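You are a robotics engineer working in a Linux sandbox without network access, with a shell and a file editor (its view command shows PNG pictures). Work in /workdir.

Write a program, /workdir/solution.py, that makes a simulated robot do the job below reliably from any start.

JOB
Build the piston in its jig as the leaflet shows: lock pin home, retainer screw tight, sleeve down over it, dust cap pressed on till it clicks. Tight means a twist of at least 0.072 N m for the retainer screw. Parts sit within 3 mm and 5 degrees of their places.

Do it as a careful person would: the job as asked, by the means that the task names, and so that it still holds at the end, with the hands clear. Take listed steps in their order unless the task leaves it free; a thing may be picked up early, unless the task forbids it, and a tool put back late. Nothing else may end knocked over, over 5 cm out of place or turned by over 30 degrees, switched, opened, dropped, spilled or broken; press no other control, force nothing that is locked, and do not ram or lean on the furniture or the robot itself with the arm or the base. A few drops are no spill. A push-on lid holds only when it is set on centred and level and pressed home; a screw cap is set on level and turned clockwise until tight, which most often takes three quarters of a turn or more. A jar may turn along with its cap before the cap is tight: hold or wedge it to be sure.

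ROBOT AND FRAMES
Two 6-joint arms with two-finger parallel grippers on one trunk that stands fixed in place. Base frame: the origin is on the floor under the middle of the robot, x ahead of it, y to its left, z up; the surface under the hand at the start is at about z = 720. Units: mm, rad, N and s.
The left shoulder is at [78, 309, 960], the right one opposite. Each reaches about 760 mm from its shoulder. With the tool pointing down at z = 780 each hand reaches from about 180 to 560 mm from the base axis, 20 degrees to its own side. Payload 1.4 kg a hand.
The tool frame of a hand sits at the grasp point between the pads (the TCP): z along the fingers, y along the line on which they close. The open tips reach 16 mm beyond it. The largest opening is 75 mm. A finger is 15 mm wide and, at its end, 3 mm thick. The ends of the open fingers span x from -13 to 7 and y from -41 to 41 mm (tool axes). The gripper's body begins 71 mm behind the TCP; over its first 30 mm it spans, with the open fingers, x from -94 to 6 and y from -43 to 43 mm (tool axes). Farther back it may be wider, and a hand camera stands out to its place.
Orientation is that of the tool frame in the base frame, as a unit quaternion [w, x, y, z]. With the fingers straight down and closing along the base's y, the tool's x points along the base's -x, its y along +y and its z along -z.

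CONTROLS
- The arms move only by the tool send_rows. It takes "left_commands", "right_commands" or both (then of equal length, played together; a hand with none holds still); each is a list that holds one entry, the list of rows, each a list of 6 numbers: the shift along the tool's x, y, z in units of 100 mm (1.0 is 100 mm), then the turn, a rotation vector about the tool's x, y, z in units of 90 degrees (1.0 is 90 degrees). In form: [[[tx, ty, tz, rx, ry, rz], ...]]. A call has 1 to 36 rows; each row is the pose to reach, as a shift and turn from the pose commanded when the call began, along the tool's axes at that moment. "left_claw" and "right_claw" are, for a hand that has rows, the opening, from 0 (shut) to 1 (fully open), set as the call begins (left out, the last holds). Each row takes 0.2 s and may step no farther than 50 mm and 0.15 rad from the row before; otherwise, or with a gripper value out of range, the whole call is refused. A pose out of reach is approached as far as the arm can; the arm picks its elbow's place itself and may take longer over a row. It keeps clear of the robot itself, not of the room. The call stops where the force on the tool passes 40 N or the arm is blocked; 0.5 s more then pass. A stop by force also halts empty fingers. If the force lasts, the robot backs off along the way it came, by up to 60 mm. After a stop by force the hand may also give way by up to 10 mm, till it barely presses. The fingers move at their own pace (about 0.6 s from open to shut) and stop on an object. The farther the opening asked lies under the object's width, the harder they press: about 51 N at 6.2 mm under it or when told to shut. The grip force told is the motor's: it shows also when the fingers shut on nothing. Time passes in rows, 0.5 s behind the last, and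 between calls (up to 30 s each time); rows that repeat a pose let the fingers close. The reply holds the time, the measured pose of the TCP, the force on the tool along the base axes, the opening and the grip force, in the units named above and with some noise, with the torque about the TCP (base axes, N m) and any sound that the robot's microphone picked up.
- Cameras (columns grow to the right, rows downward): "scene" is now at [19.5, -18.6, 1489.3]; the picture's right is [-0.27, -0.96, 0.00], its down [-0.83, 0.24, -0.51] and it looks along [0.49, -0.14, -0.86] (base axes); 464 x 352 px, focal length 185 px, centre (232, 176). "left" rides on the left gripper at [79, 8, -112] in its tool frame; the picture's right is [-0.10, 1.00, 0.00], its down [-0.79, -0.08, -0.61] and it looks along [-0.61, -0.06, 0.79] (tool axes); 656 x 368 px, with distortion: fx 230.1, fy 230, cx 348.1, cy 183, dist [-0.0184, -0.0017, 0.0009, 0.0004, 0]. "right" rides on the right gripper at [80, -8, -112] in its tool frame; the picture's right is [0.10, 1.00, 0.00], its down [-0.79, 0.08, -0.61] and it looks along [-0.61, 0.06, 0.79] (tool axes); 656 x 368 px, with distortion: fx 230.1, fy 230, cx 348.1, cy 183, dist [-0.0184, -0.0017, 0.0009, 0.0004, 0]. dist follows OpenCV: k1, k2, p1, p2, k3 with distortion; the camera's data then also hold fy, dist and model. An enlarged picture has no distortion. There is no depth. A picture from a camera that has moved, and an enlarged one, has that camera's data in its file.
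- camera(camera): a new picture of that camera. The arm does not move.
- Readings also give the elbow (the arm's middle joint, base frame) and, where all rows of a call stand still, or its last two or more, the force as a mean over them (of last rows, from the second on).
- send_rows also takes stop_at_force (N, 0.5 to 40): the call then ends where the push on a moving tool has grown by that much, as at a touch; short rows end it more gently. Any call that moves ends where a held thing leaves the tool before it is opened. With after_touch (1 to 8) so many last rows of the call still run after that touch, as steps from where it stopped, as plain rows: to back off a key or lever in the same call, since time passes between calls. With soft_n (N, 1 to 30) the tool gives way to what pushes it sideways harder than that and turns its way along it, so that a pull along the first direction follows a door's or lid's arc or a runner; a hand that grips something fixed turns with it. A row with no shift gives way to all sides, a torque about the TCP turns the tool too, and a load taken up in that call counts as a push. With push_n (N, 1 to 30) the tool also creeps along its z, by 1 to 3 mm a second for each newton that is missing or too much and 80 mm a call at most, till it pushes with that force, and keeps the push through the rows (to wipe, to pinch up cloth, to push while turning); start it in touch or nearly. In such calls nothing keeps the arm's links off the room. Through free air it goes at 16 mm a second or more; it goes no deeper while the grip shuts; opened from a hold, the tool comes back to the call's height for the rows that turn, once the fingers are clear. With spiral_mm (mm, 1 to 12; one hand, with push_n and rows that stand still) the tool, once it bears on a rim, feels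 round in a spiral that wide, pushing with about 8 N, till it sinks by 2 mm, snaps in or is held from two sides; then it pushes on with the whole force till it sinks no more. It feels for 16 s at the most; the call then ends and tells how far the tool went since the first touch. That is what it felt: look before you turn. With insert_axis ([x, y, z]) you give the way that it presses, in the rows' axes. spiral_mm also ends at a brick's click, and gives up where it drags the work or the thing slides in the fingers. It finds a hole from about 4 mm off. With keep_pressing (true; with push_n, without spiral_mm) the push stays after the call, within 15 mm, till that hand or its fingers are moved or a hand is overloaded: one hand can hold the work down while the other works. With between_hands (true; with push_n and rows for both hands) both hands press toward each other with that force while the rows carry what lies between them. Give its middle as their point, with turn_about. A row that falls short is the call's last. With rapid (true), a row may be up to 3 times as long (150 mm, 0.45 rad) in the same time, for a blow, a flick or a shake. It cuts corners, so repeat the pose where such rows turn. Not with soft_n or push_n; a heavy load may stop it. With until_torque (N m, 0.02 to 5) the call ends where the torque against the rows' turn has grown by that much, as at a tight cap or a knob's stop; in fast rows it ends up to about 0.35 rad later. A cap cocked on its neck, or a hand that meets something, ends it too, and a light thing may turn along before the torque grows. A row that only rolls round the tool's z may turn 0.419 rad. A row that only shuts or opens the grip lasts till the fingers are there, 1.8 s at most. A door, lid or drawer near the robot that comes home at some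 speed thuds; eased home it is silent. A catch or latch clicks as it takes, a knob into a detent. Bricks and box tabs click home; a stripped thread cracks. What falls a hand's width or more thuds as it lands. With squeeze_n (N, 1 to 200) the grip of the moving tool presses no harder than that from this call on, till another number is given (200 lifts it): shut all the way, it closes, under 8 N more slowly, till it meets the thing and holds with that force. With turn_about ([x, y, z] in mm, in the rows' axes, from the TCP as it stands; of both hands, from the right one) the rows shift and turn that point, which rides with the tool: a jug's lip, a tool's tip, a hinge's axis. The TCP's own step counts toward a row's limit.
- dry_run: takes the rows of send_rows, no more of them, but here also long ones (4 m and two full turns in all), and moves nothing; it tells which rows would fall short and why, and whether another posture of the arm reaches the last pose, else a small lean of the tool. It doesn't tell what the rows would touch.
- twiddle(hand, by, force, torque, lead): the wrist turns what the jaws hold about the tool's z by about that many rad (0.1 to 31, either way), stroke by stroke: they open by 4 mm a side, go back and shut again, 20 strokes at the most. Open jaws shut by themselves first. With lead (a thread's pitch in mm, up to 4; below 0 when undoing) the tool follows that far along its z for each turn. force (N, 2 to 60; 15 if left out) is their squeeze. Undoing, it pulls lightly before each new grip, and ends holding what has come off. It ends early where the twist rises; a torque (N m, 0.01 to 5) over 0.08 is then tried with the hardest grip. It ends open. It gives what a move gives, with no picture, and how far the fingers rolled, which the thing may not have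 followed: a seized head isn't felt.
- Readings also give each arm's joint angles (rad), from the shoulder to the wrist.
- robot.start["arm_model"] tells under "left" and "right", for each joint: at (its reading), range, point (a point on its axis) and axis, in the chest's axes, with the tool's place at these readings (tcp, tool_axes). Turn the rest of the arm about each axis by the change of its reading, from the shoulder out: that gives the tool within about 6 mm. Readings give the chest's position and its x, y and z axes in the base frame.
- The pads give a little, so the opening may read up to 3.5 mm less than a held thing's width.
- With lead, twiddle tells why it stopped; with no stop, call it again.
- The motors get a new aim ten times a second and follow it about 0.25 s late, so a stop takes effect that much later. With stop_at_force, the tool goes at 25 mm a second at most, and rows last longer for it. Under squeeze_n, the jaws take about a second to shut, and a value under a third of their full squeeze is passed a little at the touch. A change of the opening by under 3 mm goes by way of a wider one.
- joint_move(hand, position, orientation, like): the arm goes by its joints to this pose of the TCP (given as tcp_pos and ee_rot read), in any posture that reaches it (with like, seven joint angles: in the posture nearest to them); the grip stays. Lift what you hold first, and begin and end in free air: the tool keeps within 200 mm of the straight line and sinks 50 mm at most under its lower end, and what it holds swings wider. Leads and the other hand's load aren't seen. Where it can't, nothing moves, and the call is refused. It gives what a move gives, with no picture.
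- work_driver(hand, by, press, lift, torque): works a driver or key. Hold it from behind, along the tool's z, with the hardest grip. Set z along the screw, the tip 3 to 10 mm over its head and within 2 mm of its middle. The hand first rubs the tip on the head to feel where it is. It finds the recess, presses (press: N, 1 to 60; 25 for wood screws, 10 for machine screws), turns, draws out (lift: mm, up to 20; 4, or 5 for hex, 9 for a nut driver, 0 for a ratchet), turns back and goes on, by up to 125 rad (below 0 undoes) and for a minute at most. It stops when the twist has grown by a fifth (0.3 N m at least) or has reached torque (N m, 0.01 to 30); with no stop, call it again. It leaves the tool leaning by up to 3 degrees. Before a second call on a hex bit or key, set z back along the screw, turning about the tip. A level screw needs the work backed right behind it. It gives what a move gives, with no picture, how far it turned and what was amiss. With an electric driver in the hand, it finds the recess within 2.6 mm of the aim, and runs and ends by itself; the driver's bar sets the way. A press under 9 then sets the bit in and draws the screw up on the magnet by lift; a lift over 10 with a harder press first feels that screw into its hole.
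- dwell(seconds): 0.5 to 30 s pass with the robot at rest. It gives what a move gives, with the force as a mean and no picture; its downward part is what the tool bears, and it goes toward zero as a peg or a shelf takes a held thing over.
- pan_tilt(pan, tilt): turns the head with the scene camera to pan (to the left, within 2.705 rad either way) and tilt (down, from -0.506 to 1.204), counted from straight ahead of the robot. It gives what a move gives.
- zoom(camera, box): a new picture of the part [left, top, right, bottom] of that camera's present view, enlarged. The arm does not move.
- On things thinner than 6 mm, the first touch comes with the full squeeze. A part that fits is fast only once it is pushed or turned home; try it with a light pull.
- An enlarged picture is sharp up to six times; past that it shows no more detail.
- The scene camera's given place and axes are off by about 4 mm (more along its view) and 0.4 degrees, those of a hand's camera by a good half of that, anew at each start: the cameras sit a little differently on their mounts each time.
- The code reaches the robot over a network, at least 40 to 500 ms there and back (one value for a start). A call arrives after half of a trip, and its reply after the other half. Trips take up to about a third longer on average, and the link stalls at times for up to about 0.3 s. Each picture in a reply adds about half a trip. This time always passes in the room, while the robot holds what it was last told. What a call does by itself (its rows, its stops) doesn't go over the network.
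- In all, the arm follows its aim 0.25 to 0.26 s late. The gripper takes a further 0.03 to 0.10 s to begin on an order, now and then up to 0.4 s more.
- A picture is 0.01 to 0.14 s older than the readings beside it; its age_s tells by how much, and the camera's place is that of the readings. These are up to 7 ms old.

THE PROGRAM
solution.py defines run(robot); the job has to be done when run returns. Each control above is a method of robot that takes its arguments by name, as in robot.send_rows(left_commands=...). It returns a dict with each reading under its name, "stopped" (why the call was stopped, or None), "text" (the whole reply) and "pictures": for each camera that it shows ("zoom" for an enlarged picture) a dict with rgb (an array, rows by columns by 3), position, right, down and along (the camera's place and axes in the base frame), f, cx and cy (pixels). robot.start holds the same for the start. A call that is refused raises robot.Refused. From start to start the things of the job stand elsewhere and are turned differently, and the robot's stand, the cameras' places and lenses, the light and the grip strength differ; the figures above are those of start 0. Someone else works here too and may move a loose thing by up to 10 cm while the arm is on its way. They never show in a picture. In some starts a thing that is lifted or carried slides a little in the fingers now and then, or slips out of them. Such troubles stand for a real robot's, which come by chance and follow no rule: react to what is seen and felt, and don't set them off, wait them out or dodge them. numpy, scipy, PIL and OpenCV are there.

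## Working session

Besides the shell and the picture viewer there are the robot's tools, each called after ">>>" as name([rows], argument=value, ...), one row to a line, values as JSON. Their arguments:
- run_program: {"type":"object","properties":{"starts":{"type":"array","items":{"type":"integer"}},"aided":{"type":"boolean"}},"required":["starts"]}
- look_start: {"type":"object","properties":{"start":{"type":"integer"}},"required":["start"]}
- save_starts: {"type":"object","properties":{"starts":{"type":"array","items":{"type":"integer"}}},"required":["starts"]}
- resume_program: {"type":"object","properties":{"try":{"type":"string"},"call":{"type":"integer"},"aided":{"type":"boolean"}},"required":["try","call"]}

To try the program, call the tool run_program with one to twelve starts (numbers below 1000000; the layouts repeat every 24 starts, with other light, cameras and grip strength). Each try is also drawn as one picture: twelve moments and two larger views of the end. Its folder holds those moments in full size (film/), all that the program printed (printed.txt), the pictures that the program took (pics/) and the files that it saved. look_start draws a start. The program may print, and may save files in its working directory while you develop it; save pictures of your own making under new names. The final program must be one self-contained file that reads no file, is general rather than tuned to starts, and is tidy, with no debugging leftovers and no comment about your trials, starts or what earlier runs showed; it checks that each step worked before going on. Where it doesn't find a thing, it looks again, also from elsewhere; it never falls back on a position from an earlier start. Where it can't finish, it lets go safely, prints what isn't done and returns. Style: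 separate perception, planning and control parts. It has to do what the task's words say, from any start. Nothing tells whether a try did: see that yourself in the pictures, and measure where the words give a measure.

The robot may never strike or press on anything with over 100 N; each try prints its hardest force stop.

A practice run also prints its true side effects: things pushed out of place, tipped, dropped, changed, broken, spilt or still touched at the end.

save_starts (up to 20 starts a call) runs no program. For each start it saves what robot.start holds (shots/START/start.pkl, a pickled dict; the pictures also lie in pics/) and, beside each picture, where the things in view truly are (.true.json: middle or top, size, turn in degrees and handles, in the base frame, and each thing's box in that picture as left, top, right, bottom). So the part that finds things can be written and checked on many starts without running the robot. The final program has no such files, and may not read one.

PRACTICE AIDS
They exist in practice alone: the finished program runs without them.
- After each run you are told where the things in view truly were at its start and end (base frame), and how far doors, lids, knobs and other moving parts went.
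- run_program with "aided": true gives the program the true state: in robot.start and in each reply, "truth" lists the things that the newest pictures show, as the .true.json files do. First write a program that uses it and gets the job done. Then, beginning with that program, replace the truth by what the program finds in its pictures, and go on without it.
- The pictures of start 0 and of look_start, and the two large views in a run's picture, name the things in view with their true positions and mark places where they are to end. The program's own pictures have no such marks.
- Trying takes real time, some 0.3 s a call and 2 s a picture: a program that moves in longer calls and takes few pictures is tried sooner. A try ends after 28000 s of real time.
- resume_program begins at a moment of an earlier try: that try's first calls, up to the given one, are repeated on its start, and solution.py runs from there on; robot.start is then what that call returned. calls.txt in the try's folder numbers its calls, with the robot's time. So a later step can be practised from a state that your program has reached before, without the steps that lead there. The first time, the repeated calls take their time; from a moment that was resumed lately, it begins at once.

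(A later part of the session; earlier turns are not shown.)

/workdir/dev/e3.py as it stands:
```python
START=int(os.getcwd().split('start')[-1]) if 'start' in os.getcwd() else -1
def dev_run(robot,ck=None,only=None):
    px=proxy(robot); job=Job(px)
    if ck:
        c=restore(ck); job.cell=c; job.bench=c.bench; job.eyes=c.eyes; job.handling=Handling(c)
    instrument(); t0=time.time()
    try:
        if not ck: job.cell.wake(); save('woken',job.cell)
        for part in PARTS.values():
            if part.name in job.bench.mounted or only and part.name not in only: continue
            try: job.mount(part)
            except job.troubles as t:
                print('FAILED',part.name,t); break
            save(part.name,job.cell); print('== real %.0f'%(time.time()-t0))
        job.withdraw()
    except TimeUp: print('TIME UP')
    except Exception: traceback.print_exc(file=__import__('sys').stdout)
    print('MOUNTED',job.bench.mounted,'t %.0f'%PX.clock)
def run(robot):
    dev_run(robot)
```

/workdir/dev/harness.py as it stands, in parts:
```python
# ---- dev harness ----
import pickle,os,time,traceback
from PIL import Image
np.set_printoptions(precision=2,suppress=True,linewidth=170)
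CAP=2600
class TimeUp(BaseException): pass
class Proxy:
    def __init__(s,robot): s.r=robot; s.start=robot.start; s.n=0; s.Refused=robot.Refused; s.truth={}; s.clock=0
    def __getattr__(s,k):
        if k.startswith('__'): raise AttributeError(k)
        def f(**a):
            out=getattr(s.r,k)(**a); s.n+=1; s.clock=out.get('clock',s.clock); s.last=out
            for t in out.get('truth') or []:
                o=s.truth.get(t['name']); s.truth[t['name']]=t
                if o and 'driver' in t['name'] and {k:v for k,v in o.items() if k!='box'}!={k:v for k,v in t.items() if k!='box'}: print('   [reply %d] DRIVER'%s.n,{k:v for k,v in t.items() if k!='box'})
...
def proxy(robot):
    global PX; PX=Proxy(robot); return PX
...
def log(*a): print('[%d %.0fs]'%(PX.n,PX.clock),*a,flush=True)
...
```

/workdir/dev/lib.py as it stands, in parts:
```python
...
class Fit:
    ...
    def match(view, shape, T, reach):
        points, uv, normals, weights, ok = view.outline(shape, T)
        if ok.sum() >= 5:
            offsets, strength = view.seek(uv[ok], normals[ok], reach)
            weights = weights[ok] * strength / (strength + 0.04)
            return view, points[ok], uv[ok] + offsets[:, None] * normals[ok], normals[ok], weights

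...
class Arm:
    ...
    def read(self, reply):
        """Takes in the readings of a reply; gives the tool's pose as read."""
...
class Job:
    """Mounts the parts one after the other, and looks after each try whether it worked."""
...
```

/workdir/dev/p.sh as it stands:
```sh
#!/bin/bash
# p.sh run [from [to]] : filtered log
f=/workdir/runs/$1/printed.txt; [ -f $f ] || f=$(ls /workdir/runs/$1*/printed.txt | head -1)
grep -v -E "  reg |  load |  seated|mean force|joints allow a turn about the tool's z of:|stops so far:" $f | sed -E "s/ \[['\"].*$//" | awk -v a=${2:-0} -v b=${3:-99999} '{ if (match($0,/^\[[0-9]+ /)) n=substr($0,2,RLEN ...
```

```bash
cd /workdir; cat src/31_find.py src/32_eyes.py
```

```text
AREA = np.array([[190, -560], [770, 450]])


def differences(a, b):
    """Where two pictures from the same place differ by more than a soft shadow."""
    change = np.subtract(*(np.log(cv2.GaussianBlur(np.float32(view.rgb), (0, 0), 0.8) + 6) for view in (a, b)))
    shadow = np.clip(cv2.GaussianBlur(change.mean(2), (0, 0), 4), -0.6, 0.6)
    return cv2.morphologyEx(np.uint8(norm(change - shadow[..., None], axis=2) > 0.2), cv2.MORPH_OPEN, np.ones((3, 3)))


def coloured_spots(view, kind, colour):
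    """Spots on the table where a colour shows on an area that may be the thing, the richest first."""
    mask = likeness(cv2.GaussianBlur(view.rgb, (0, 0), 0.7), colour) > (0.75 if colour == "metal" else 0.5)
    mask = cv2.morphologyEx(mask & (1 - view.dull), cv2.MORPH_OPEN, np.ones((2, 2)))
    if colour == "metal":
        _, labels, sizes, centres = cv2.connectedComponentsWithStats(mask)
        across = np.maximum(sizes[:, 2], sizes[:, 3]) * view.depth(view.at_height(centres, TABLE)) / view.focal
        mask &= (across < 4 * kind.radius)[labels]
    height = TABLE + place(kind.rests[0], kind.middle)[2]
    points = view.at_height(np.argwhere(mask)[:, ::-1], height)
    points = points[((points[:, :2] > AREA[0]) & (points[:, :2] < AREA[1])).all(1)]
    areas = (view.depth(points) / view.focal) ** 2
    spots = []
    while len(points) and len(spots) < 12:
        cells = np.unique(points[:, :2] // kind.radius, axis=0, return_inverse=True)[1]
        spot = points[cells == np.bincount(cells, areas).argmax()].mean(0)
        for _ in range(3):
            near = norm(points - spot, axis=1) < 1.1 * kind.radius
            spot = points[near].mean(0)
        if areas[near].sum() > 0.08 * kind.radius ** 2:
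            spots.append(spot)
        points, areas = points[~near], areas[~near]
    return spots


def settle_on(view, kind, poses, reach, height=1.5):
    """The best fit of a thing that lies near one of the poses, or None."""
    middle = place(poses[0], kind.middle)
    view = view.around(middle, kind.radius + reach + 10)
    best = None
    if view is not None:
        for T in slide(view, kind.shape, poses, reach, True)[:4]:
            lean = 0.012 if abs(T[2, 2]) > 0.99 else 0.12
            prior = belief(T, np.array([8, 8, height]), np.array([lean, lean, 0.15]), kind.middle)
            fit = Fit([view], kind.shape, T, prior, WIDE if view.focal > 3 * view.depth(middle) else NEAR)
            if best is None or fit.score > best.score:
                best = fit
    return best


def tumbled(view, kind, middle, reach):
    """Fits of a thing that may lie any way round near a point, as after a fall against another thing."""
    view = view.around(middle, kind.radius + reach + 10)
    if view is None:
        return []
    n, roll = grid(np.arange(110), np.arange(0, 180, 30 if kind.turns else 180) * DEG)
    poses = spin(Z, 2.4 * n) @ spin(Y, np.arccos(1 - (n + 0.5) / 55)) @ spin(Z, roll) @ shift(-kind.middle)
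    poses = shift(view.at_height(view.project(middle), (TABLE + 2 - kind.lowest(poses))[:, None])) @ poses
    fits = []
    for T in slide(view, kind.shape, poses, reach, True)[:16]:
        for turns in (0.2, 0.1):
            fit = Fit([view], kind.shape, T, belief(T, 8, turns, kind.middle), WIDE)
            T = fit.pose
        fits.append(fit)
    return fits


def stands_free(view, shape, T):
    """The share of a thing's surroundings in the picture that is bare mat or a known thing."""
    own = view.silhouette([(shape, T)])
    around = grown(own, 7) > grown(own, 3)
    known = grown(view.silhouette(view.screens), 3)[around]
    return np.mean((likeness(view.rgb[around], "mat") > 0.3) | (known > 0)) if around.any() else 0


def accounts_for(view, kind, T, middle):
    """Of all that is neither mat nor a known thing around a place in the picture, the share that a thing there covers."""
    near = np.zeros(view.rgb.shape[:2], np.uint8)
    cv2.circle(near, view.project(middle).round().astype(int), int(1.2 * kind.radius * view.focal / view.depth(middle)), 1, -1)
    own = view.silhouette([(kind.shape, T)])
    known = grown(view.silhouette([thing for thing in view.screens if thing[0] is not kind.shape]), 4)
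    known[(own > 0) & (likeness(view.rgb, "white") + likeness(view.rgb, "orange") < 0.3)] = 0
    strange = (likeness(view.rgb, "mat") < 0.1) & (near > known)
    return grown(own, 2)[strange].sum() / (strange.sum() + 50)


def find(view, kind, rests, colours, enough=np.inf):
    """The places in a view where a thing may lie in one of the rests, as fits, the likeliest first."""
    fits, spots = [], []
    for spot in [spot for colour in colours for spot in coloured_spots(view, kind, colour)]:
        if any(norm(spot - other) < 5 for other in spots) or any(fit.score > enough for fit in fits):
            continue
        spots.append(spot)
        for rest in rests:
            fit = settle_on(view, kind, kind.lying(rest, spot, kind.headings(rest)), max(8, 0.7 * kind.radius))
            if fit:
                fit.score *= min(1, 0.1 + 1.2 * stands_free(view, kind.shape, fit.pose))
                fits.append(fit)
    distinct = []
    for fit in sorted(fits, key=lambda f: -f.score):
        if all(norm(place(fit.pose, kind.middle) - place(f.pose, kind.middle)) > 8 + 0.5 * kind.radius for f in distinct):
            distinct.append(fit)
    return distinct


def find_leaflet(view):
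    """The leaflet as a block that leans on its lower edge, and its pose; None if it is not in the picture."""
    brightness, hue = log_colour(view.rgb)
    paper = np.uint8((brightness[..., 0] > np.log(115)) & (norm(hue, axis=2) < 0.2))
    table = np.zeros_like(paper)
    corners = np.array([[x, y, TABLE] for x, y in ((550, -560), (850, -560), (850, 520), (550, 520))])
    cv2.fillConvexPoly(table, view.project(corners).round().astype(np.int32), 1)
    paper = cv2.morphologyEx(paper & table, cv2.MORPH_CLOSE, np.ones((5, 5)))
    for outline in sorted(cv2.findContours(paper, cv2.RETR_EXTERNAL, cv2.CHAIN_APPROX_NONE)[0], key=cv2.contourArea)[:-5:-1]:
        corners = view.at_height(cv2.approxPolyDP(cv2.convexHull(outline), 4, True)[:, 0], TABLE)
        for a, b in sorted(zip(corners, np.roll(corners, 1, 0)), key=lambda side: side[0][0] + side[1][0]):
            if abs(a[1] - b[1]) > max(220, 2 * abs(a[0] - b[0])):
                half = norm(a - b) / 2 + 10
                shape = Shape(30)
                shape.block([-6, -half, -5], [40, half, 300])
                heading = bearing(np.cross((a - b) * np.sign(a[1] - b[1]), Z))
                return shape, shift((a + b) / 2) @ spin(Z, heading) @ spin(Y, 0.1)
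    return None
class Eyes:
    """Takes the pictures and turns them into views of the bench."""

    def __init__(self, robot, bench, arms):
        self.robot, self.bench, self.arms = robot, bench, arms
        self.head, self.first_view, self.first_poses = None, None, {}
        self.refuted, self.last_seen = [], {}

    def screens(self):
        """All that can stand in a camera's way."""
        hands = [(hand_shape(round(arm.width)), arm.tool) for arm in self.arms]
        loads = [(self.bench.shapes[arm.load], arm.tool @ arm.grip) for arm in self.arms if arm.load]
        return self.bench.things() + hands + loads

    def zoom(self, camera, box):
        return self.robot.zoom(camera=camera, box=[int(round(b)) for b in box])["pictures"]["zoom"]

    def face_bench(self, pan):
        self.robot.pan_tilt(pan=pan, tilt=1.0)
        picture = self.robot.camera(camera="scene")["pictures"]["scene"]
        self.head = View(picture["rgb"], picture["f"], (picture["cx"], picture["cy"]), camera_pose(picture))

    def overview(self, columns=3):
        """The bench as the head sees it, put together from enlarged pictures."""
        uv = self.head.project(np.array([[x, y, TABLE] for x in AREA[:, 0] for y in AREA[:, 1]]))
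        top, bottom = self.head.project(np.array([[700, 0, TABLE + 170], [AREA[0, 0], 0, TABLE]]))[:, 1]
        width = int(np.ceil(0.88 * np.ptp(uv[:, 0]) / columns / 29)) * 29
        height = width * 22 // 29
        rows = int(np.ceil((bottom - top) / height - 0.25))
        left, top = int(uv[:, 0].mean() - columns * width / 2), int(min(top, (top + bottom - rows * height) / 2 + 4))
        tiles = [[self.zoom("scene", [u, v, u + width, v + height]) for u in left + width * np.arange(columns)]
                 for v in top + height * np.arange(rows)]
        first = tiles[0][0]
        rgb = np.vstack([np.hstack([tile["rgb"] for tile in row]) for row in tiles])
        return View(rgb, first["f"], (first["cx"], first["cy"]), self.head.pose)

    def survey(self):
        """Looks for all things with the head's camera."""
        view, bench = self.overview(), self.bench
        leaflet = find_leaflet(view)
        bench.poses.clear()
        if leaflet:
            bench.add("leaflet", *leaflet)
        for name in KINDS:
            self.pick_out(view, name)
        bench.turn_board()
        self.first_view, self.first_poses = view, dict(bench.poses)

    def survey_again(self):
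        """Looks whether the loose things are still in their places, and finds those that are not; gives the view."""
        view, bench = self.overview(), self.bench
        for name in [name for name in ("board", *PARTS) if name in bench.poses and name not in bench.mounted]:
            kind, T, view.screens = KINDS[name], bench.poses[name], self.screens()
            view.dull[:] = 0
            fit = settle_on(view, kind, T[None], 6, height=3)
            if fit and fit.seen > 0.7 and fit.score < kind.least + 0.08:
                del bench.poses[name]
                self.pick_out(view, name)
                bench.poses.setdefault(name, T)
        bench.turn_board()
        return view

    def mark_known(self, view, name):
        """Marks what is known to be something else than the thing; a part may lie on the board."""
        view.screens = self.screens()
        beneath = self.bench.shapes["board"] if name in PARTS else None
        view.dull = grown(view.silhouette([thing for thing in view.screens if thing[0] is not beneath]), 2)

    def mark_unchanged(self, view, name):
        """Marks what an overview has in common with the first one, or what has moved but is known."""
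        shapes, poses, view.screens = self.bench.shapes, self.bench.poses, self.screens()
        changed = differences(view, self.first_view)
        if name in self.first_poses:
            changed |= view.silhouette([(shapes[name], self.first_poses[name])])
        parts = view.silhouette([(shapes[other], poses[other]) for other in PARTS if other in poses])
        view.dull = 1 - grown(changed, 2) | grown(parts, 2)

    def pick_out(self, view, name):
        """Looks in a view for a thing that lies as it is laid out."""
        kind = KINDS[name]
        self.mark_known(view, name)
        fits = find(view, kind, kind.rests, [kind.colour], 0.58 if kind.radius > 20 else 1)
        if fits and fits[0].score > kind.least:
            self.bench.poses[name] = fits[0].pose

    def likely_poses(self, view, name):
        """Where in a view a lost part may lie, the likeliest first; where a closer look has shown none comes last."""
        kind, ranked = KINDS[name], []
        for fit in find(view, kind, kind.fallen, dict.fromkeys([kind.colour, "metal"])):
            middle = place(fit.pose, kind.middle)
            refuted = any(other == name and norm(middle - point) < 15 for other, point in self.refuted)
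            score = fit.score * (1 - 0.7 * view.dull[view.silhouette([(kind.shape, fit.pose)]) > 0].mean())
            if score > 0.5 * kind.least:
                ranked.append((score + 0.1 * (norm(middle - self.last_seen.get(name, 0)) < 130) - 0.25 * refuted, fit.pose))
        return [T for _, T in sorted(ranked, key=lambda item: -item[0])]

    def forget(self, name, refuted=False):
        """Notes that a thing has to be looked for; refuted says that it is not where it was believed to be."""
        if name in self.bench.poses:
            if refuted:
                self.refuted.append((name, self.bench.middle(name)))
            else:
                self.last_seen[name] = self.bench.middle(name)
            del self.bench.poses[name]

    def look(self, arm, centre, radius):
        """An enlarged view of a ball from a hand's camera."""
        pose, lens = arm.camera, arm.lens
        local = place(inv(pose), centre)
        if local[2] < 0.3 * norm(local):
            raise Trouble(f"the {arm.side} camera does not face what it should see")
        middle = np.array([lens["cx"], lens["cy"]]) + lens["f"] * local[:2] / local[2]
        half = lens["size"] * np.clip(lens["f"] * radius * norm(local) / local[2] ** 2 / lens["size"][1], 1 / 12, 0.5)
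        middle = np.clip(middle, half, lens["size"] - half)
        picture = self.zoom(arm.side, np.r_[middle - half, middle + half])
        arm.read_camera(picture)
        view = View(picture["rgb"], picture["f"], (picture["cx"], picture["cy"]), arm.camera)
        view.screens = self.screens()
        return view

    def fit_mount(self, arm):
        """Finds where the camera sits on the hand from its picture of the open fingers."""
        fingers, mount = hand_shape(round(arm.width)), arm.model.mount
        view = self.look(arm, place(arm.tool, [0, 0, 4]), 36)
        view.pose, view.screens = mount, []
        fits = [Fit([view], fingers, T, belief(T, 2, 0.004, mount[:3, 3])) for T in slide(view, fingers, HERE[None], 7)]
        if fits and fits[0].edges > 0.3:
            arm.model.mount = inv(fits[0].pose) @ mount
        return bool(fits) and fits[0].edges > 0.3

    def sight_jig(self, arm, reach):
        """Teaches the arm's model with one picture of the jig, which may show up to reach mm off its place."""
        shape, jig = self.bench.shapes["jig"], self.bench.poses["jig"]
        view = self.look(arm, place(jig, 35 * Z), 72 + reach)
        turned = shift(jig[:3, 3]) @ spin(view.pose[:3, 2], np.array([0, -1, 1]) * reach * 0.1 * DEG) @ frame(jig[:3, :3])
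        fits = [Fit([view], shape, T, belief(T, 15, 0.1), WIDE)
                for T in slide(view, shape, turned, reach)[:2]]
        fit = max(fits, key=lambda f: f.score, default=None)
        if fit is None or fit.edges < 0.42:
            return False
        arm.model.learn(arm.posture, jig @ inv(fit.pose) @ view.pose, jig, fit.information)
        return True

    def register(self, arm, view):
        """Sets a view, and the arm that took it, true on the jig."""
        shape, jig = self.bench.shapes["jig"], self.bench.poses["jig"]
        turn = adjoint(frame(jig[:3, :3].T))
        prior = np.linalg.inv(turn @ arm.model.doubt(arm.posture, jig[:3, 3], 3) @ turn.T)
        fits = [Fit([view], shape, jig, prior)]
        if fits[0].edges < 0.55:
            fits += [Fit([view], shape, T, prior, anchor=jig) for T in slide(view, shape, jig[None], 14)]
        fit = max(fits, key=lambda f: f.edges)
        if fit.edges < 0.35:
            raise Trouble(f"the {arm.side} camera does not make out the jig")
        view.pose = jig @ inv(fit.pose) @ view.pose
        arm.model.set_true(arm.posture, view.pose @ inv(arm.model.mount))
        view.screens = self.screens()
        return fit

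    def examine(self, arm, name, fallen=False):
        """Finds a loose thing anew in a hand's picture, near where it is believed to lie; a fallen one may lie any way."""
        kind, T, middle = KINDS[name], self.bench.poses[name], self.bench.middle(name)
        reach = 25 if fallen else 12
        arm.model.trim = np.zeros(6)
        view = self.look(arm, middle, kind.radius + reach)
        turns = np.arange(-21, 22, 3) * DEG if len(kind.headings(T)) > 1 else np.zeros(1)
        fits = [] if fallen else [settle_on(view, kind, swung(T, middle, turns), reach, height=4)]
        if fallen or len(turns) > 1 and not (fits[0] and fits[0].score > 0.55):
            fits += [settle_on(view, kind, kind.lying(rest, middle, kind.headings(rest)), reach, height=4)
                     for rest in (kind.fallen if fallen else kind.rests)]
        fits = [fit for fit in fits if fit and fit.score > 0.28]
        if fallen:
            best = self.likeliest_fall(view, name, fits, tumbled(view, kind, middle, reach))
        else:
            best = max(fits, key=lambda fit: fit.score + 0.04 * (fit is fits[0]), default=None)
        if best:
            self.take_in(arm, name, best)
        return best

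    def likeliest_fall(self, view, name, laid, tilted):
        """Of the fits to a fallen thing, the one that explains the most of the picture and is borne by something."""
        kind, best, most = KINDS[name], None, 0
        longest = max([kind.radius] + [fit.extent for fit in laid + tilted])
        for fit in laid + tilted:
            share = accounts_for(view, kind, fit.pose, self.bench.middle(name))
            height, apart = self.bench.gaps(name, fit.pose)
            afloat = height if height < 5 else min(height, apart)
            merit = 0.6 * fit.score + 0.4 * fit.extent / longest + 0.5 * share - 0.035 * np.clip(abs(afloat) - 4, 0, 8)
            if fit in tilted:
                merit -= 0.05 if apart < 6 else 0.14
                fit.anchor = shift(-afloat * Z) @ fit.pose
            if merit > most and fit.score > 0.28 and fit.extent / kind.radius + 3 * share > 3.5:
                best, most = fit, merit
        return best

    def refine(self, arm, name):
        """A last look at a loose thing from close by; it counts only if it nearly bears out what is believed."""
        kind, T, middle = KINDS[name], self.bench.poses[name], self.bench.middle(name)
        view = self.look(arm, middle, kind.radius + 5)
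        prior = belief(T, 1.5, 0.015, kind.middle)
        fit = max((Fit([view], kind.shape, start, prior, WIDE) for start in [T, *slide(view, kind.shape, T[None], 4, True)]),
                  key=lambda f: f.score)
        if fit.score > 0.28 and fit.seen > 0.4 and norm(place(fit.pose, kind.middle) - middle) < 5:
            self.take_in(arm, name, fit)
        return fit

    def take_in(self, arm, name, fit):
        """Notes where a hand has seen a thing. Its height is known, so a small error in that is the arm's."""
        middle = KINDS[name].middle
        sunk = shift(np.clip(place(fit.anchor, middle) - place(fit.pose, middle), -4, 4) * Z)
        arm.model.set_true(arm.posture, sunk @ arm.tool)
        self.bench.poses[name] = sunk @ fit.pose

    def fit_load(self, arm, views, shifts, turns):
        """Fits what a hand holds; it may have slid, or turned about the line between the pads."""
        shape, T = self.bench.shapes[arm.load], arm.tool @ arm.grip
        pinch = place(inv(arm.grip), 9 * Z)

        def fit_from(start):
            return Fit(views, shape, start, belief(start, shifts, turns, pinch, arm.tool), WIDE)

        def merit(fit):
            return fit.score - 0.4 / len(views) ** 2 * angle_between(fit.pose[:3, 2], T[:3, 2])

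        fits = [fit_from(T)]
        if fits[0].worst < 0.42 or len(views) == 1:
            pivots = arm.tool @ shift(9 * Z) @ spin(Y, np.arange(-30, 31, 3) * DEG) @ shift(-9 * Z) @ arm.grip
            fits += [fit_from(start) for view in views for start in slide(view, shape, pivots, 8)[:3]]
        return max(fits, key=merit)

    def check_grip(self, arm):
        """Measures how a part sits in the hand."""
        kind = KINDS[arm.load]
        view = self.look(arm, place(arm.tool @ arm.grip, kind.middle), kind.radius + 6)
        fit = self.fit_load(arm, [view], np.array([2.5, 0.7, 2.5]), np.array([0.04, 0.08, 0.04]))
        if fit.edges > 0.3:
            arm.grip = inv(arm.tool) @ fit.pose
        return fit.edges > 0.3

    def set_true(self, arm, toward=None):
        """Sets an arm true on a picture of the jig, which reaches out toward a point; gives whether that worked."""
        jig = place(self.bench.poses["jig"], 35 * Z)
        toward = jig if toward is None else toward
        try:
            self.register(arm, self.look(arm, (jig + toward) / 2, 60 + norm(jig - toward) / 2))
        except Trouble:
            return False
        return True

    def views_of(self, arms, point, radius):
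        """Views of a ball near the jig from the hands that can be set true on the jig."""
        views = [self.look(arm, point, radius) for arm in arms if self.set_true(arm, point)]
        if not views:
            raise Trouble("no camera makes out the jig")
        for view in views:
            view.screens = self.screens()
        return views

    def fit_seated(self, name, views):
        """Refines the place of a part that is known to sit level in its seat."""
        T = self.bench.poses[name]
        fit = Fit(views, self.bench.shapes[name], T, belief(T, np.array([0.5, 0.5, 0.15]), np.array([0.002, 0.002, 0.01])))
        if fit.edges > 0.4:
            self.bench.poses[name] = fit.pose
        return fit

    def inspect(self, arms, part):
        """Measures a part that is believed to be at or near its seat; forgets its place if it is not there."""
        kind, T, seat = KINDS[part.name], self.bench.poses[part.name], self.bench.seat(part)
        views = self.views_of(arms, place(T, part.shown), min(kind.radius, 35) + 10)
        starts = [T, seat @ spin(Z, bearing((inv(seat) @ T)[:3, 0]))]
        starts += [start for view in views for start in slide(view, kind.shape, T[None], 8)]
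        fit = max((Fit(views, kind.shape, start, belief(start, 1.5, 0.03), WIDE) for start in starts), key=lambda f: f.score)
        if fit.score > 0.22:
            self.bench.poses[part.name] = fit.pose
        else:
            del self.bench.poses[part.name]
        return fit

    def gauge_stack(self, arms):
        """Follows the stack, which has some play in the jig; gives where the screw's seat is now."""
        bench, shape, T = self.bench, self.bench.shapes["retainer"], self.bench.poses["retainer"]
        views = self.views_of(arms, bench.seat(PARTS["screw"])[:3, 3], 30)
        starts = [T] + [start for view in views for start in slide(view, shape, T[None], 5, True)]
        prior = belief(T, np.array([2, 2, 0.4]), 0.01)
        fit = max((Fit(views, shape, start, prior) for start in starts), key=lambda f: f.edges)
        if fit.edges > 0.35:
            bench.shift_stack((fit.pose - T)[:3, 3] * [1, 1, 0])
        return shift(bench.seat(PARTS["screw"])[:3, 3])

    def measure(self, arm, observers, part):
        """Measures where a held part is, and the thing that it goes onto, from two sides."""
        T, kind = arm.tool @ arm.grip, KINDS[part.name]
        size = min(kind.radius, 45)
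        views = self.views_of([arm, *observers], place(T, part.tip + unit(kind.middle - part.tip) * 0.5 * size), size + 16)
        if part.on != "jig":
            self.fit_seated(part.on, views)
        fit = self.fit_load(arm, views, 1.5, 0.04)
        if fit.edges < 0.3:
            raise Trouble(f"the {part.name} is not to be seen in the hand")
        arm.grip = inv(arm.tool) @ fit.pose
```

```bash
cd /workdir; python3 - <<'EOF'
import re
s=open('dev/harness.py').read()
s=s.replace("CAP=2600\n","""CAP=2600
import builtins
LOGF=[None]
def print(*a,**k):
    k.pop('flush',None); k.pop('file',None)
    if LOGF[0] is None: return builtins.print(*a,**k)
    builtins.print(*a,file=LOGF[0],flush=True,**k)
    t=' '.join(str(x) for x in a)
    if re.match(r'(rod|pin|seal|retainer|screw|sleeve|cap): |FAILED|MOUNTED|TIME UP|While|Traceback',t): builtins.print('[%d]'%PX.n,t[:150],flush=True)
""").replace("import pickle,os,time,traceback","import pickle,os,time,traceback,re")
open('dev/harness.py','w').write(s)
s=open('dev/e3.py').read()
s=s.replace("    px=proxy(robot); job=Job(px)\n","    LOGF[0]=open('log.txt','w'); px=proxy(robot); job=Job(px)\n").replace("except Exception: traceback.print_exc(file=__import__('sys').stdout)","except Exception: print(traceback.format_exc()); builtins.print(traceback.format_exc()[-900:])")
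open('dev/e3.py','w').write(s)
s=open('dev/p.sh').read()
s=s.replace("f=/workdir/runs/$1/printed.txt; [ -f $f ] || f=$(ls /workdir/runs/$1*/printed.txt | head -1)","d=$(ls -d /workdir/runs/$1* | head -1); f=$d/log.txt; [ -f $f ] || f=$d/printed.txt")
open('dev/p.sh','w').write(s)
EOF
cat dev/e4.py; W=200 X="stroke " dev/p.sh 030_start25 | grep -n -E "choose|^screw|checkpoint" | head -40
```

```text
START=int(os.getcwd().split('start')[-1]) if 'start' in os.getcwd() else -1
# part: (angle from upright or None, where)
DROPS={1:{'seal':(140,'way'),'screw':(None,'way'),'cap':(150,'way')},
       10:{'rod':(None,'board'),'retainer':(140,'way'),'sleeve':(70,'way')},
       4:{'pin':(None,'board'),'retainer':(10,'board'),'sleeve':(165,'way')},
       2:{'seal':(10,'board'),'screw':(None,'plate'),'cap':(10,'plate')}}
def test_drop(job,move,angle,where):
    cell=job.cell; arm=move.arm; b=job.bench; part=move.part; kind=KINDS[part.name]; rng=np.random.default_rng(START+len(part.name))
    a=place(job.handling.origin,kind.middle); j=b.poses['jig'][:3,3]; best=None
    for k in range(60):
        if where=='way': spot=a+(j-a)*rng.uniform(.15,.55)+rng.normal(0,15+k,3)
        elif where=='board': spot=place(b.poses['board'],[rng.uniform(-90,90),rng.choice([-1,1])*(45+0.2*min(kind.radius,40)),0])
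        else: spot=place(b.poses['jig'],[rng.uniform(-55,20),np.sign(a[1]-j[1])*(65+(0.2*kind.radius if kind.radius>15 else -12)),0])
        spot[2]=TABLE+kind.radius+45+k*1.5
        n=1500; R=Rotation.random(n,random_state=k).as_matrix() if angle is not None else rotation(np.outer(rng.uniform(-3,3,n),Z)+rng.normal(0,.2,(n,3)))@(arm.tool@arm.grip)[:3,:3]
        P=frame(R,spot)@shift(-kind.middle); q=arm.model.solve(P@inv(arm.grip),1)
        err=abs(np.arccos(P[:,2,2])/DEG-angle) if angle is not None else np.zeros(n)
        ok=(arm.kinematics.slack(q)>.15)&(err<12+k/2)
        if ok.any():
            q=q[ok]; good=cell.planner.clearance(arm,q)>18
            if good.any(): q=q[good]; best=q[norm((q-arm.posture)*LEVERS,axis=1).argmin()]; break
    if best is None: log('no drop pose'); return
    cell.go(arm,best,150); T=arm.tool@arm.grip
    log('TEST DROP',part.name,place(T,kind.middle),'axis',T[:3,2])
    job.eyes.last_seen[part.name]=np.r_[place(T,kind.middle)[:2],TABLE]; arm.load=None; arm.set_jaws(OPEN)
    raise Trouble('test drop')
def dev_run(robot,ck=None,only=None,drops={}):
    px=proxy(robot); job=Job(px); drops=dict(drops)
    if ck:
        c=restore(ck); job.cell=c; job.bench=c.bench; job.eyes=c.eyes; job.handling=Handling(c)
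    instrument(); t0=time.time()
    f0=Handling.fetch
    def fetch(h,part):
        m=f0(h,part)
        if part.name in drops: test_drop(job,m,*drops.pop(part.name))
        return m
    Handling.fetch=fetch
    wrap_method(Eyes,'examine',lambda r,e,arm,name,**k: k and log('   truth',[(t['name'],t.get('middle'),t.get('turn')) for t in PX.truth.values() if name in t['name']]))
    try:
        if not ck: job.cell.wake(); save('woken',job.cell)
        failed=False
        for part in PARTS.values():
            if part.name in job.bench.mounted or only and part.name not in only: continue
            if failed:
                if part.name not in drops: continue
                for k in range(4):
                    try:
                        if k: job.recover(part)
                        m=job.handling.fetch(part); log('FETCHED',part.name); job.handling.lay_down(m,job.handling.origin); break
                    except job.troubles as t: print(part.name,t)
                continue
            try: job.mount(part)
            except job.troubles as t:
                print('FAILED',part.name,t); failed=True; job.withdraw(); continue
            save(part.name,job.cell); print('== real %.0f'%(time.time()-t0))
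        job.withdraw()
    except TimeUp: print('TIME UP')
    except Exception: traceback.print_exc(file=__import__('sys').stdout)
    print('MOUNTED',job.bench.mounted,'t %.0f'%PX.clock)
def run(robot):
    dev_run(robot,drops=DROPS.get(START,{}))
2:== checkpoint woken call 47 t 155 cpu 40
3:[47 155s] choose rod right hold 0 seat cost 3.3 spare 17 skew 0 tilt -35 slope 3 | tilt 40 slope 0
43:== checkpoint rod call 132 t 287 cpu 60
45:[132 287s] choose pin right hold 0 LAY cost 6.9 spare 18 skew 0 tilt 4 slope 0 | tilt 6 slope 0
57:[149 336s] choose pin right hold 0 seat cost 4.2 spare 18 skew 0 tilt 9 slope 0 | tilt 14 slope 0
106:== checkpoint pin call 222 t 481 cpu 86
108:[222 481s] choose seal right hold 0 seat cost 1.9 spare 17 skew 0 tilt 20 slope 0 | tilt 19 slope 0
138:== checkpoint seal call 282 t 598 cpu 110
140:[282 598s] choose retainer right hold 0 seat cost 2.7 spare 18 skew 0 tilt 19 slope 0 | tilt 20 slope 0
164:== checkpoint retainer call 332 t 690 cpu 125
166:[332 690s] choose screw right hold 0 seat cost 3.7 spare 18 skew 0 tilt 45 slope 0 | tilt 45 slope 0
184:screw: the right arm was stopped: stopped in row 7 (right hand): the held thing left the tool; the commanded pose is now the measured one
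190:screw: no hand can get at the screw
193:screw: no hand can get at the screw
196:screw: no hand can get at the screw
199:screw: no hand can get at the screw
202:screw: no hand can get at the screw
```

```bash
cd /workdir; W=200 dev/p.sh 030_start25 | awk '/checkpoint retainer/{f=1} f' | head -90
```

```text
== checkpoint retainer call 332 t 690 cpu 125
== real 768
[332 690s] choose screw right hold 0 seat cost 3.7 spare 18 skew 0 tilt 45 slope 0 | tilt 45 slope 0
[334 704s] jaws r 75.0 -> 75.0
[336 706s] examine screw right  0.67 at [ 716.63 -302.07  727.46] [-0. -0.  1.] moved [-1.8  0.4  0. ] turn [ 0.04 -0.12 -2.21] dz 0.8 scores [0.67]
[337 709s] line r off [ 4.9  -0.77  6.15] rot [-0.18 -1.14 -0.02]
[338 710s] line r off [ 2.22 -1.87  4.48] rot [-0.09 -0.81 -0.21]
[339 710s] refine screw score 0.60 seen 1.00 moved [-4.09  0.46  0.  ] turn [-0.1   0.01 -0.  ] dz 0.1
[340 713s] line r off [-2.15 -1.11 -4.12] rot [-0.15  0.54 -0.01]
[341 715s] line r off [-1.26 -2.46 -0.34] rot [-0.15  0.41 -0.18]
[342 717s] line r off [-3.93 -1.04 -6.2 ] rot [-0.16  0.98 -0.05]
[343 719s] line r off [ 0.75 -1.85  0.73] rot [-0.15 -0.17 -0.13]
[344 721s] line r off [ 1.73 -2.11  4.14] rot [-0.14 -0.56 -0.1 ]
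[345 723s] advance (-0.3,) off [-0.15 -2.85 -0.5 ] rot [-0.15 -0.07 -0.19]
[346 725s] line r off [ 0.08 -1.14 -0.53] rot [-0.17  0.01 -0.06]
[347 727s] line r off [-2.16 -1.92 -3.11] rot [-0.16  0.5  -0.1 ]
[348 729s] line r off [ 0.21 -2.03 -0.94] rot [-0.15  0.01 -0.15]
[349 731s] line r off [ 0.11 -0.57  1.53] rot [-0.15 -0.11  0.03]
[350 733s] advance (-0.3,) off [ 0.15 -2.04  2.13] rot [-0.13 -0.13 -0.1 ]
   [reply 351] stopped in row 7 (right hand): the held thing left the tool; the commanded pose is now the measured one heard None False
screw: the right arm was stopped: stopped in row 7 (right hand): the held thing left the tool; the commanded pose is now the measured one
[355 740s] jaws r 0.4 -> 0.4
[356 742s] line r off [1.93 0.1  1.39] rot [-0.06 -0.76 -0.02]
[363 748s] likely screw [[755.0, -310.0, 735.0], [765.0, -315.0, 724.0], [743.0, -303.0, 739.0], [494.0, -473.0, 735.0], [549.0, -203.0, 735.0]]
[364 758s] jaws r 75.0 -> 74.8
[366 765s] examine screw right {'fallen': True} 0.51 at [ 762.18 -314.18  723.62] [-0.    0.97  0.26] moved [  7.39  -3.88 -11.59] turn [  5.1    2.69 -48.08] dz 1.1 scores [0.3  0.51 0.29 0.44]
screw: no hand can get at the screw
[373 777s] likely screw [[755.0, -310.0, 735.0], [765.0, -315.0, 724.0], [743.0, -303.0, 739.0], [502.0, -466.0, 735.0], [492.0, -478.0, 728.0]]
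[375 793s] examine screw right {'fallen': True} 0.48 at [ 759.72 -317.62  723.69] [-0.1   0.98  0.19] moved [  4.94  -7.28 -11.52] turn [  0.42   1.89 -41.93] dz 2.8 scores [0.35 0.38 0.3  0.34]
screw: no hand can get at the screw
[382 806s] likely screw [[755.0, -310.0, 735.0], [766.0, -314.0, 724.0], [742.0, -303.0, 739.0], [502.0, -466.0, 735.0], [487.0, -468.0, 739.0]]
[384 819s] examine screw right {'fallen': True} 0.5 at [ 759.71 -315.32  723.62] [0.06 0.98 0.18] moved [  4.77  -4.89 -11.55] turn [  0.77   1.13 -51.58] dz -2.3 scores [0.29 0.5  0.   0.43]
screw: no hand can get at the screw
[391 832s] likely screw [[755.0, -310.0, 735.0], [765.0, -315.0, 724.0], [742.0, -303.0, 739.0], [487.0, -468.0, 739.0], [502.0, -466.0, 735.0]]
[393 845s] examine screw right {'fallen': True} 0.58 at [ 760.75 -317.28  724.2 ] [-0.05  0.96  0.26] moved [  5.92  -6.95 -11.02] turn [  4.3    4.83 -44.87] dz 4.4 scores [0.34 0.45 0.34 0.41]
screw: no hand can get at the screw
[400 857s] likely screw [[755.0, -310.0, 735.0], [765.0, -315.0, 724.0], [742.0, -303.0, 739.0], [497.0, -474.0, 735.0], [487.0, -468.0, 739.0]]
[402 872s] examine screw right {'fallen': True} 0.59 at [ 761.02 -316.45  724.24] [-0.06  0.96  0.27] moved [  6.12  -6.08 -10.91] turn [  4.87   4.81 -44.12] dz -0.4 scores [0.28 0.46 0.29 0.49]
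screw: no hand can get at the screw
FAILED screw the screw is not home after 6 tries
MOUNTED
```

```bash
cd /workdir; python3 - <<'EOF'
import numpy as np
np.set_printoptions(precision=2,suppress=True,linewidth=200)
L=[l.split() for l in open('runs/030_start25/lag.txt')]
rows=[(l[0],l[1],np.array(l[2:],float).reshape(6,6)) for l in L]
D=np.pi/180
# find index range: the last ~25 entries before search
for i,(s,c,a) in enumerate(rows):
    if s=='right' and a[0,1]>0.9 and i>len(rows)-45:
        print(i,c,'q',a[0]/D,'aim-q',(a[1]-a[0])/D,'ways',a[2],'lag',a[3]/D,'droop',a[4][1:4]/D,'band',a[5][1:4]/D)
EOF
grep -n -A3 '"call": 34[0-3]' runs/030_start25/calls.txt | head; sed -n 335,352p runs/030_start25/calls.txt | cut -c1-200; ls runs/030_start25 runs/030_start25/v | head -80
```

```text
102 follow q [  0.89  61.45 -27.53 -84.55  -2.01   0.69] aim-q [-0.37  1.29 -0.43 -1.74  0.23  0.53] ways [-1.  1. -1. -1.  0.  1.] lag [ 0.12 -0.18  0.89 -0.59  0.14 -0.16] droop [-0.28 -0.74 -0.27] band [1.75 0.58 0.87]
103 follow q [  1.8   62.78 -25.65 -88.46  -4.09  -1.49] aim-q [ 0.28  1.52  0.64 -1.15 -0.39 -0.66] ways [ 1.  1.  1. -1. -1. -1.] lag [ 0.03  0.13  0.55  0.46  0.13 -0.15] droop [-0.33 -0.26 -0.56] band [1.72 0.35 1.06]
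104 follow q [  1.7   64.63 -24.68 -90.93  -4.1   -1.62] aim-q [ 0.06  1.9   0.23 -0.59  0.25 -0.6 ] ways [ 0.  1.  0. -1.  0. -0.] lag [ 0.14  0.45 -0.3   0.66  0.13 -0.02] droop [-0.29  0.   -0.33] band [1.74 0.53 0.91]
105 follow q [  1.86  65.91 -22.98 -92.55  -4.16  -1.49] aim-q [ 0.34  1.5   0.44 -0.86  0.18 -0.14] ways [ 0.  1.  1. -1. -0. -0.] lag [ 0.07 -0.31 -0.09 -0.14  0.06 -0.15] droop [-0.08  0.   -0.02] band [1.89 0.53 0.7 ]
106 follow q [  1.74  63.48 -23.04 -90.36  -4.2   -1.51] aim-q [ 0.11 -1.95  0.06  0.15  0.22 -0.1 ] ways [ 0. -1. -0.  1.  0. -0.] lag [ 0.19  0.04  0.08 -0.53  0.1  -0.12] droop [-0.16 -0.02 -0.05] band [1.83 0.51 0.73]
107 follow q [  1.88  66.   -22.89 -92.29  -4.21  -1.53] aim-q [ 0.32  1.28 -0.2  -1.27  0.23 -0.1 ] ways [ 0.  1. -0. -1.  0. -0.] lag [ 0.05 -0.39 -0.18 -0.41  0.1  -0.11] droop [-0.15 -0.02 -0.31] band [1.82 0.51 0.56]
108 follow q [  1.79  63.52 -23.03 -90.99  -4.2   -1.52] aim-q [ 0.05 -2.03  0.05  0.32  0.23 -0.1 ] ways [ 0. -1. -0.  1.  0. -0.] lag [ 0.14  0.    0.07  0.1   0.11 -0.11] droop [-0.34 -0.02 -0.42] band [1.7  0.51 0.63]
109 follow q [  1.76  65.19 -22.92 -93.    -4.16  -1.48] aim-q [ 0.09  1.77 -0.17 -0.74  0.18 -0.14] ways [ 0.  1. -0. -1.  0. -0.] lag [ 0.17  0.41 -0.15  0.3   0.06 -0.15] droop [-0.34 -0.02 -0.39] band [1.7  0.51 0.65]
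110 follow q [  1.86  63.62 -23.01 -90.92  -4.22  -1.5 ] aim-q [ 0.33 -2.06  0.03  0.32  0.24 -0.12] ways [ 0. -1. -0.  1.  0. -0.] lag [ 0.06 -0.09  0.05  0.03  0.12 -0.13] droop [-0.14 -0.02 -0.31] band [1.83 0.51 0.6 ]
111 follow q [  1.79  65.75 -22.89 -92.53  -4.19  -1.5 ] aim-q [ 0.06  1.53 -0.2  -1.07  0.21 -0.13] ways [ 0.  1. -0. -1.  0. -0.] lag [ 0.14 -0.15 -0.18 -0.16  0.08 -0.14] droop [-0.17 -0.02 -0.3 ] band [1.84 0.51 0.6 ]
112 follow q [  1.78  63.7  -23.08 -90.93  -4.2   -1.52] aim-q [ 0.07 -2.2   0.1   0.34  0.23 -0.1 ] ways [ 0. -1. -0.  1.  0. -0.] lag [ 0.15 -0.17  0.12  0.05  0.11 -0.11] droop [-0.21 -0.02 -0.34] band [1.82 0.51 0.63]
113 follow q [  1.91  65.38 -22.92 -92.73  -4.17  -1.49] aim-q [ 0.29  1.82 -0.17 -0.94  0.19 -0.13] ways [ 0.  1.  0. -1.  0. -0.] lag [ 0.03  0.23 -0.15  0.04  0.07 -0.15] droop [-0.25 -0.02 -0.33] band [1.85 0.51 0.64]
115 follow q [ 12.35  70.25 -48.88 -55.9  -23.28  88.39] aim-q [ 0.36  1.12 -0.47 -0.6  -0.75  0.96] ways [ 1.  1. -1. -1. -1.  1.] lag [ 0.09 -0.74  0.03  0.32 -0.25  0.27] droop [ 0.3   0.05 -0.21] band [1.56 0.56 0.71]
119 follow q [ -0.91  58.13 -28.22 -74.64  -4.6   -4.29] aim-q [ 0.61  1.61 -1.39 -1.21 -0.83 -0.69] ways [ 1.  1. -1. -1. -1. -1.] lag [ 0.34  0.31 -0.92 -0.3  -0.2   0.04] droop [ 0.13  0.15 -0.19] band [1.17 0.62 0.73]
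121 follow q [  2.5   54.32 -20.27 -70.38 -16.82 -92.88] aim-q [ 0.38  1.29 -0.64 -1.09 -0.68 -0.78] ways [ 1.  1. -1. -1. -1. -1.] lag [ 0.08 -0.13  0.48 -0.02  0.04  0.03] droop [ 0.18 -0.05 -0.33] band [1.25 1.07 0.74]
123 follow q [ -0.63  58.93 -26.07 -69.46  -7.   -86.42] aim-q [ 0.43  1.59 -1.2  -1.29 -0.58 -0.94] ways [ 1.  1. -1. -1. -1. -1.] lag [ 0.26  0.23 -0.43 -0.22  0.12 -0.24] droop [ 0.12  0.1  -0.29] band [1.24 0.87 0.77]
335 706.4 s send_rows
336 706.5 s zoom
337 708.6 s send_rows
338 710.5 s send_rows
339 710.6 s zoom
340 713.0 s send_rows
341 714.9 s send_rows
342 717.2 s send_rows
343 719.1 s send_rows
344 720.9 s send_rows
345 723.0 s send_rows
346 724.9 s send_rows
347 726.7 s send_rows
348 728.8 s send_rows
349 730.6 s send_rows
350 732.7 s send_rows
351 734.7 s send_rows
352 735.6 s joint_move
runs/030_start25:
calls.txt
ck_pin.pkl
ck_retainer.pkl
ck_rod.pkl
ck_seal.pkl
ck_woken.pkl
film
film.png
lag.txt
pics
printed.txt
solution.py
v

runs/030_start25/v:
001_c49_ex_rod_r.pkl
002_c52_rf_rod_r.pkl
003_c56_grip_rod_r.pkl
004_c63_me_rod_r.pkl
005_c63_me_rod_r.pkl
006_c63_me_rod_l.pkl
007_c63_me_rod_l.pkl
008_c73_me_rod_r.pkl
009_c73_me_rod_r.pkl
010_c73_me_rod_l.pkl
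011_c73_me_rod_l.pkl
012_c81_me_rod_r.pkl
013_c81_me_rod_r.pkl
014_c81_me_rod_l.pkl
015_c81_me_rod_l.pkl
016_c90_me_rod_r.pkl
017_c90_me_rod_r.pkl
018_c90_me_rod_l.pkl
019_c90_me_rod_l.pkl
020_c97_me_rod_r.pkl
021_c97_me_rod_r.pkl
022_c97_me_rod_l.pkl
023_c97_me_rod_l.pkl
024_c103_me_rod_r.pkl
025_c103_me_rod_r.pkl
026_c103_me_rod_l.pkl
027_c103_me_rod_l.pkl
028_c111_me_rod_r.pkl
029_c111_me_rod_r.pkl
030_c111_me_rod_l.pkl
031_c111_me_rod_l.pkl
032_c125_me_rod_r.pkl
033_c125_me_rod_r.pkl
034_c125_me_rod_l.pkl
035_c125_me_rod_l.pkl
036_c132_done_rod_r.pkl
037_c132_done_rod_r.pkl
038_c132_done_rod_l.pkl
039_c132_done_rod_l.pkl
040_c136_ex_pin_r.pkl
041_c139_rf_pin_r.pkl
042_c143_grip_pin_r.pkl
043_c145_grip_pin_r.pkl
044_c152_ex_pin_r.pkl
045_c155_rf_pin_r.pkl
046_c159_grip_pin_r.pkl
047_c165_me_pin_r.pkl
048_c165_me_pin_r.pkl
049_c165_me_pin_l.pkl
050_c165_me_pin_l.pkl
051_c170_me_pin_r.pkl
052_c170_me_pin_r.pkl
053_c170_me_pin_l.pkl
054_c170_me_pin_l.pkl
055_c176_me_pin_r.pkl
056_c176_me_pin_r.pkl
057_c176_me_pin_l.pkl
058_c176_me_pin_l.pkl
059_c189_me_pin_r.pkl
060_c189_me_pin_r.pkl
061_c189_me_pin_l.pkl
062_c189_me_pin_l.pkl
063_c196_done_pin_r.pkl
064_c196_done_pin_r.pkl
```

```bash
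cd /workdir/dev; cat vw.py | head -60; python3 vw.py 030_start25 '*ex_screw*' '*rf_screw*' -c 2 && echo ok
```

```text
"""python3 vw.py rundir pattern... [-c cols] [-s scale] [-n no overlay]  -> /tmp/a.png"""
from dv import *
import sys,lib
Shape.tubes=[]
def unpl(p,memo):
    k=p[0]
    if k=='shape': return KINDS[p[1]].shape
    if k=='dict': return {a:unpl(b,memo) for a,b in p[1].items()}
    if k in('list','tuple'): return (list if k=='list' else tuple)(unpl(v,memo) for v in p[1])
    if k=='ref': return memo[p[1]]
    if k=='proxy': return None
    if k=='view': return View(*p[1:])
    if k=='obj':
        o=memo[p[2]]=object.__new__(getattr(lib,p[1])); vars(o).update(unpl(p[3],memo)); return o
    return p[1]
def loadv(f):
    d=pickle.load(open(f,'rb')); v=View(d['rgb'],d['f'],d['c'],d['pose']); v.screens=unpl(d['screens'],{}); return v,unpl(d['things'],{})
def loadck(f): return unpl(pickle.load(open(f,'rb'))[1],{})
def files(run,pats): return [f for p in pats for f in sorted(glob.glob(f'/workdir/runs/{run}/v/{p}*'))]
if __name__=='__main__':
    a=sys.argv[1:]; o={'-c':2,'-s':1.}
    for k in o:
        if k in a: i=a.index(k); o[k]=type(o[k])(a[i+1]); del a[i:i+2]
    no='-n' in a; crop='-k' in a; a=[x for x in a if x not in('-n','-k')]; ims=[]
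    for f in files(a[0],a[1:]):
        v,th=loadv(f); print(f.split('/')[-1],end=' ')
        if crop:
            ims.append(draw(v,th,o['-s'],True) if not no else draw(v,th,o['-s'],True))
        else: ims.append(draw(v,[] if no else th,o['-s'],False))
    if crop: sheet(ims,cols=o['-c'],size=1300//o['-c'])
    else: mont(ims,'/tmp/a.png',o['-c'])
121_c336_ex_screw_r.pkl 122_c339_rf_screw_r.pkl ok
```

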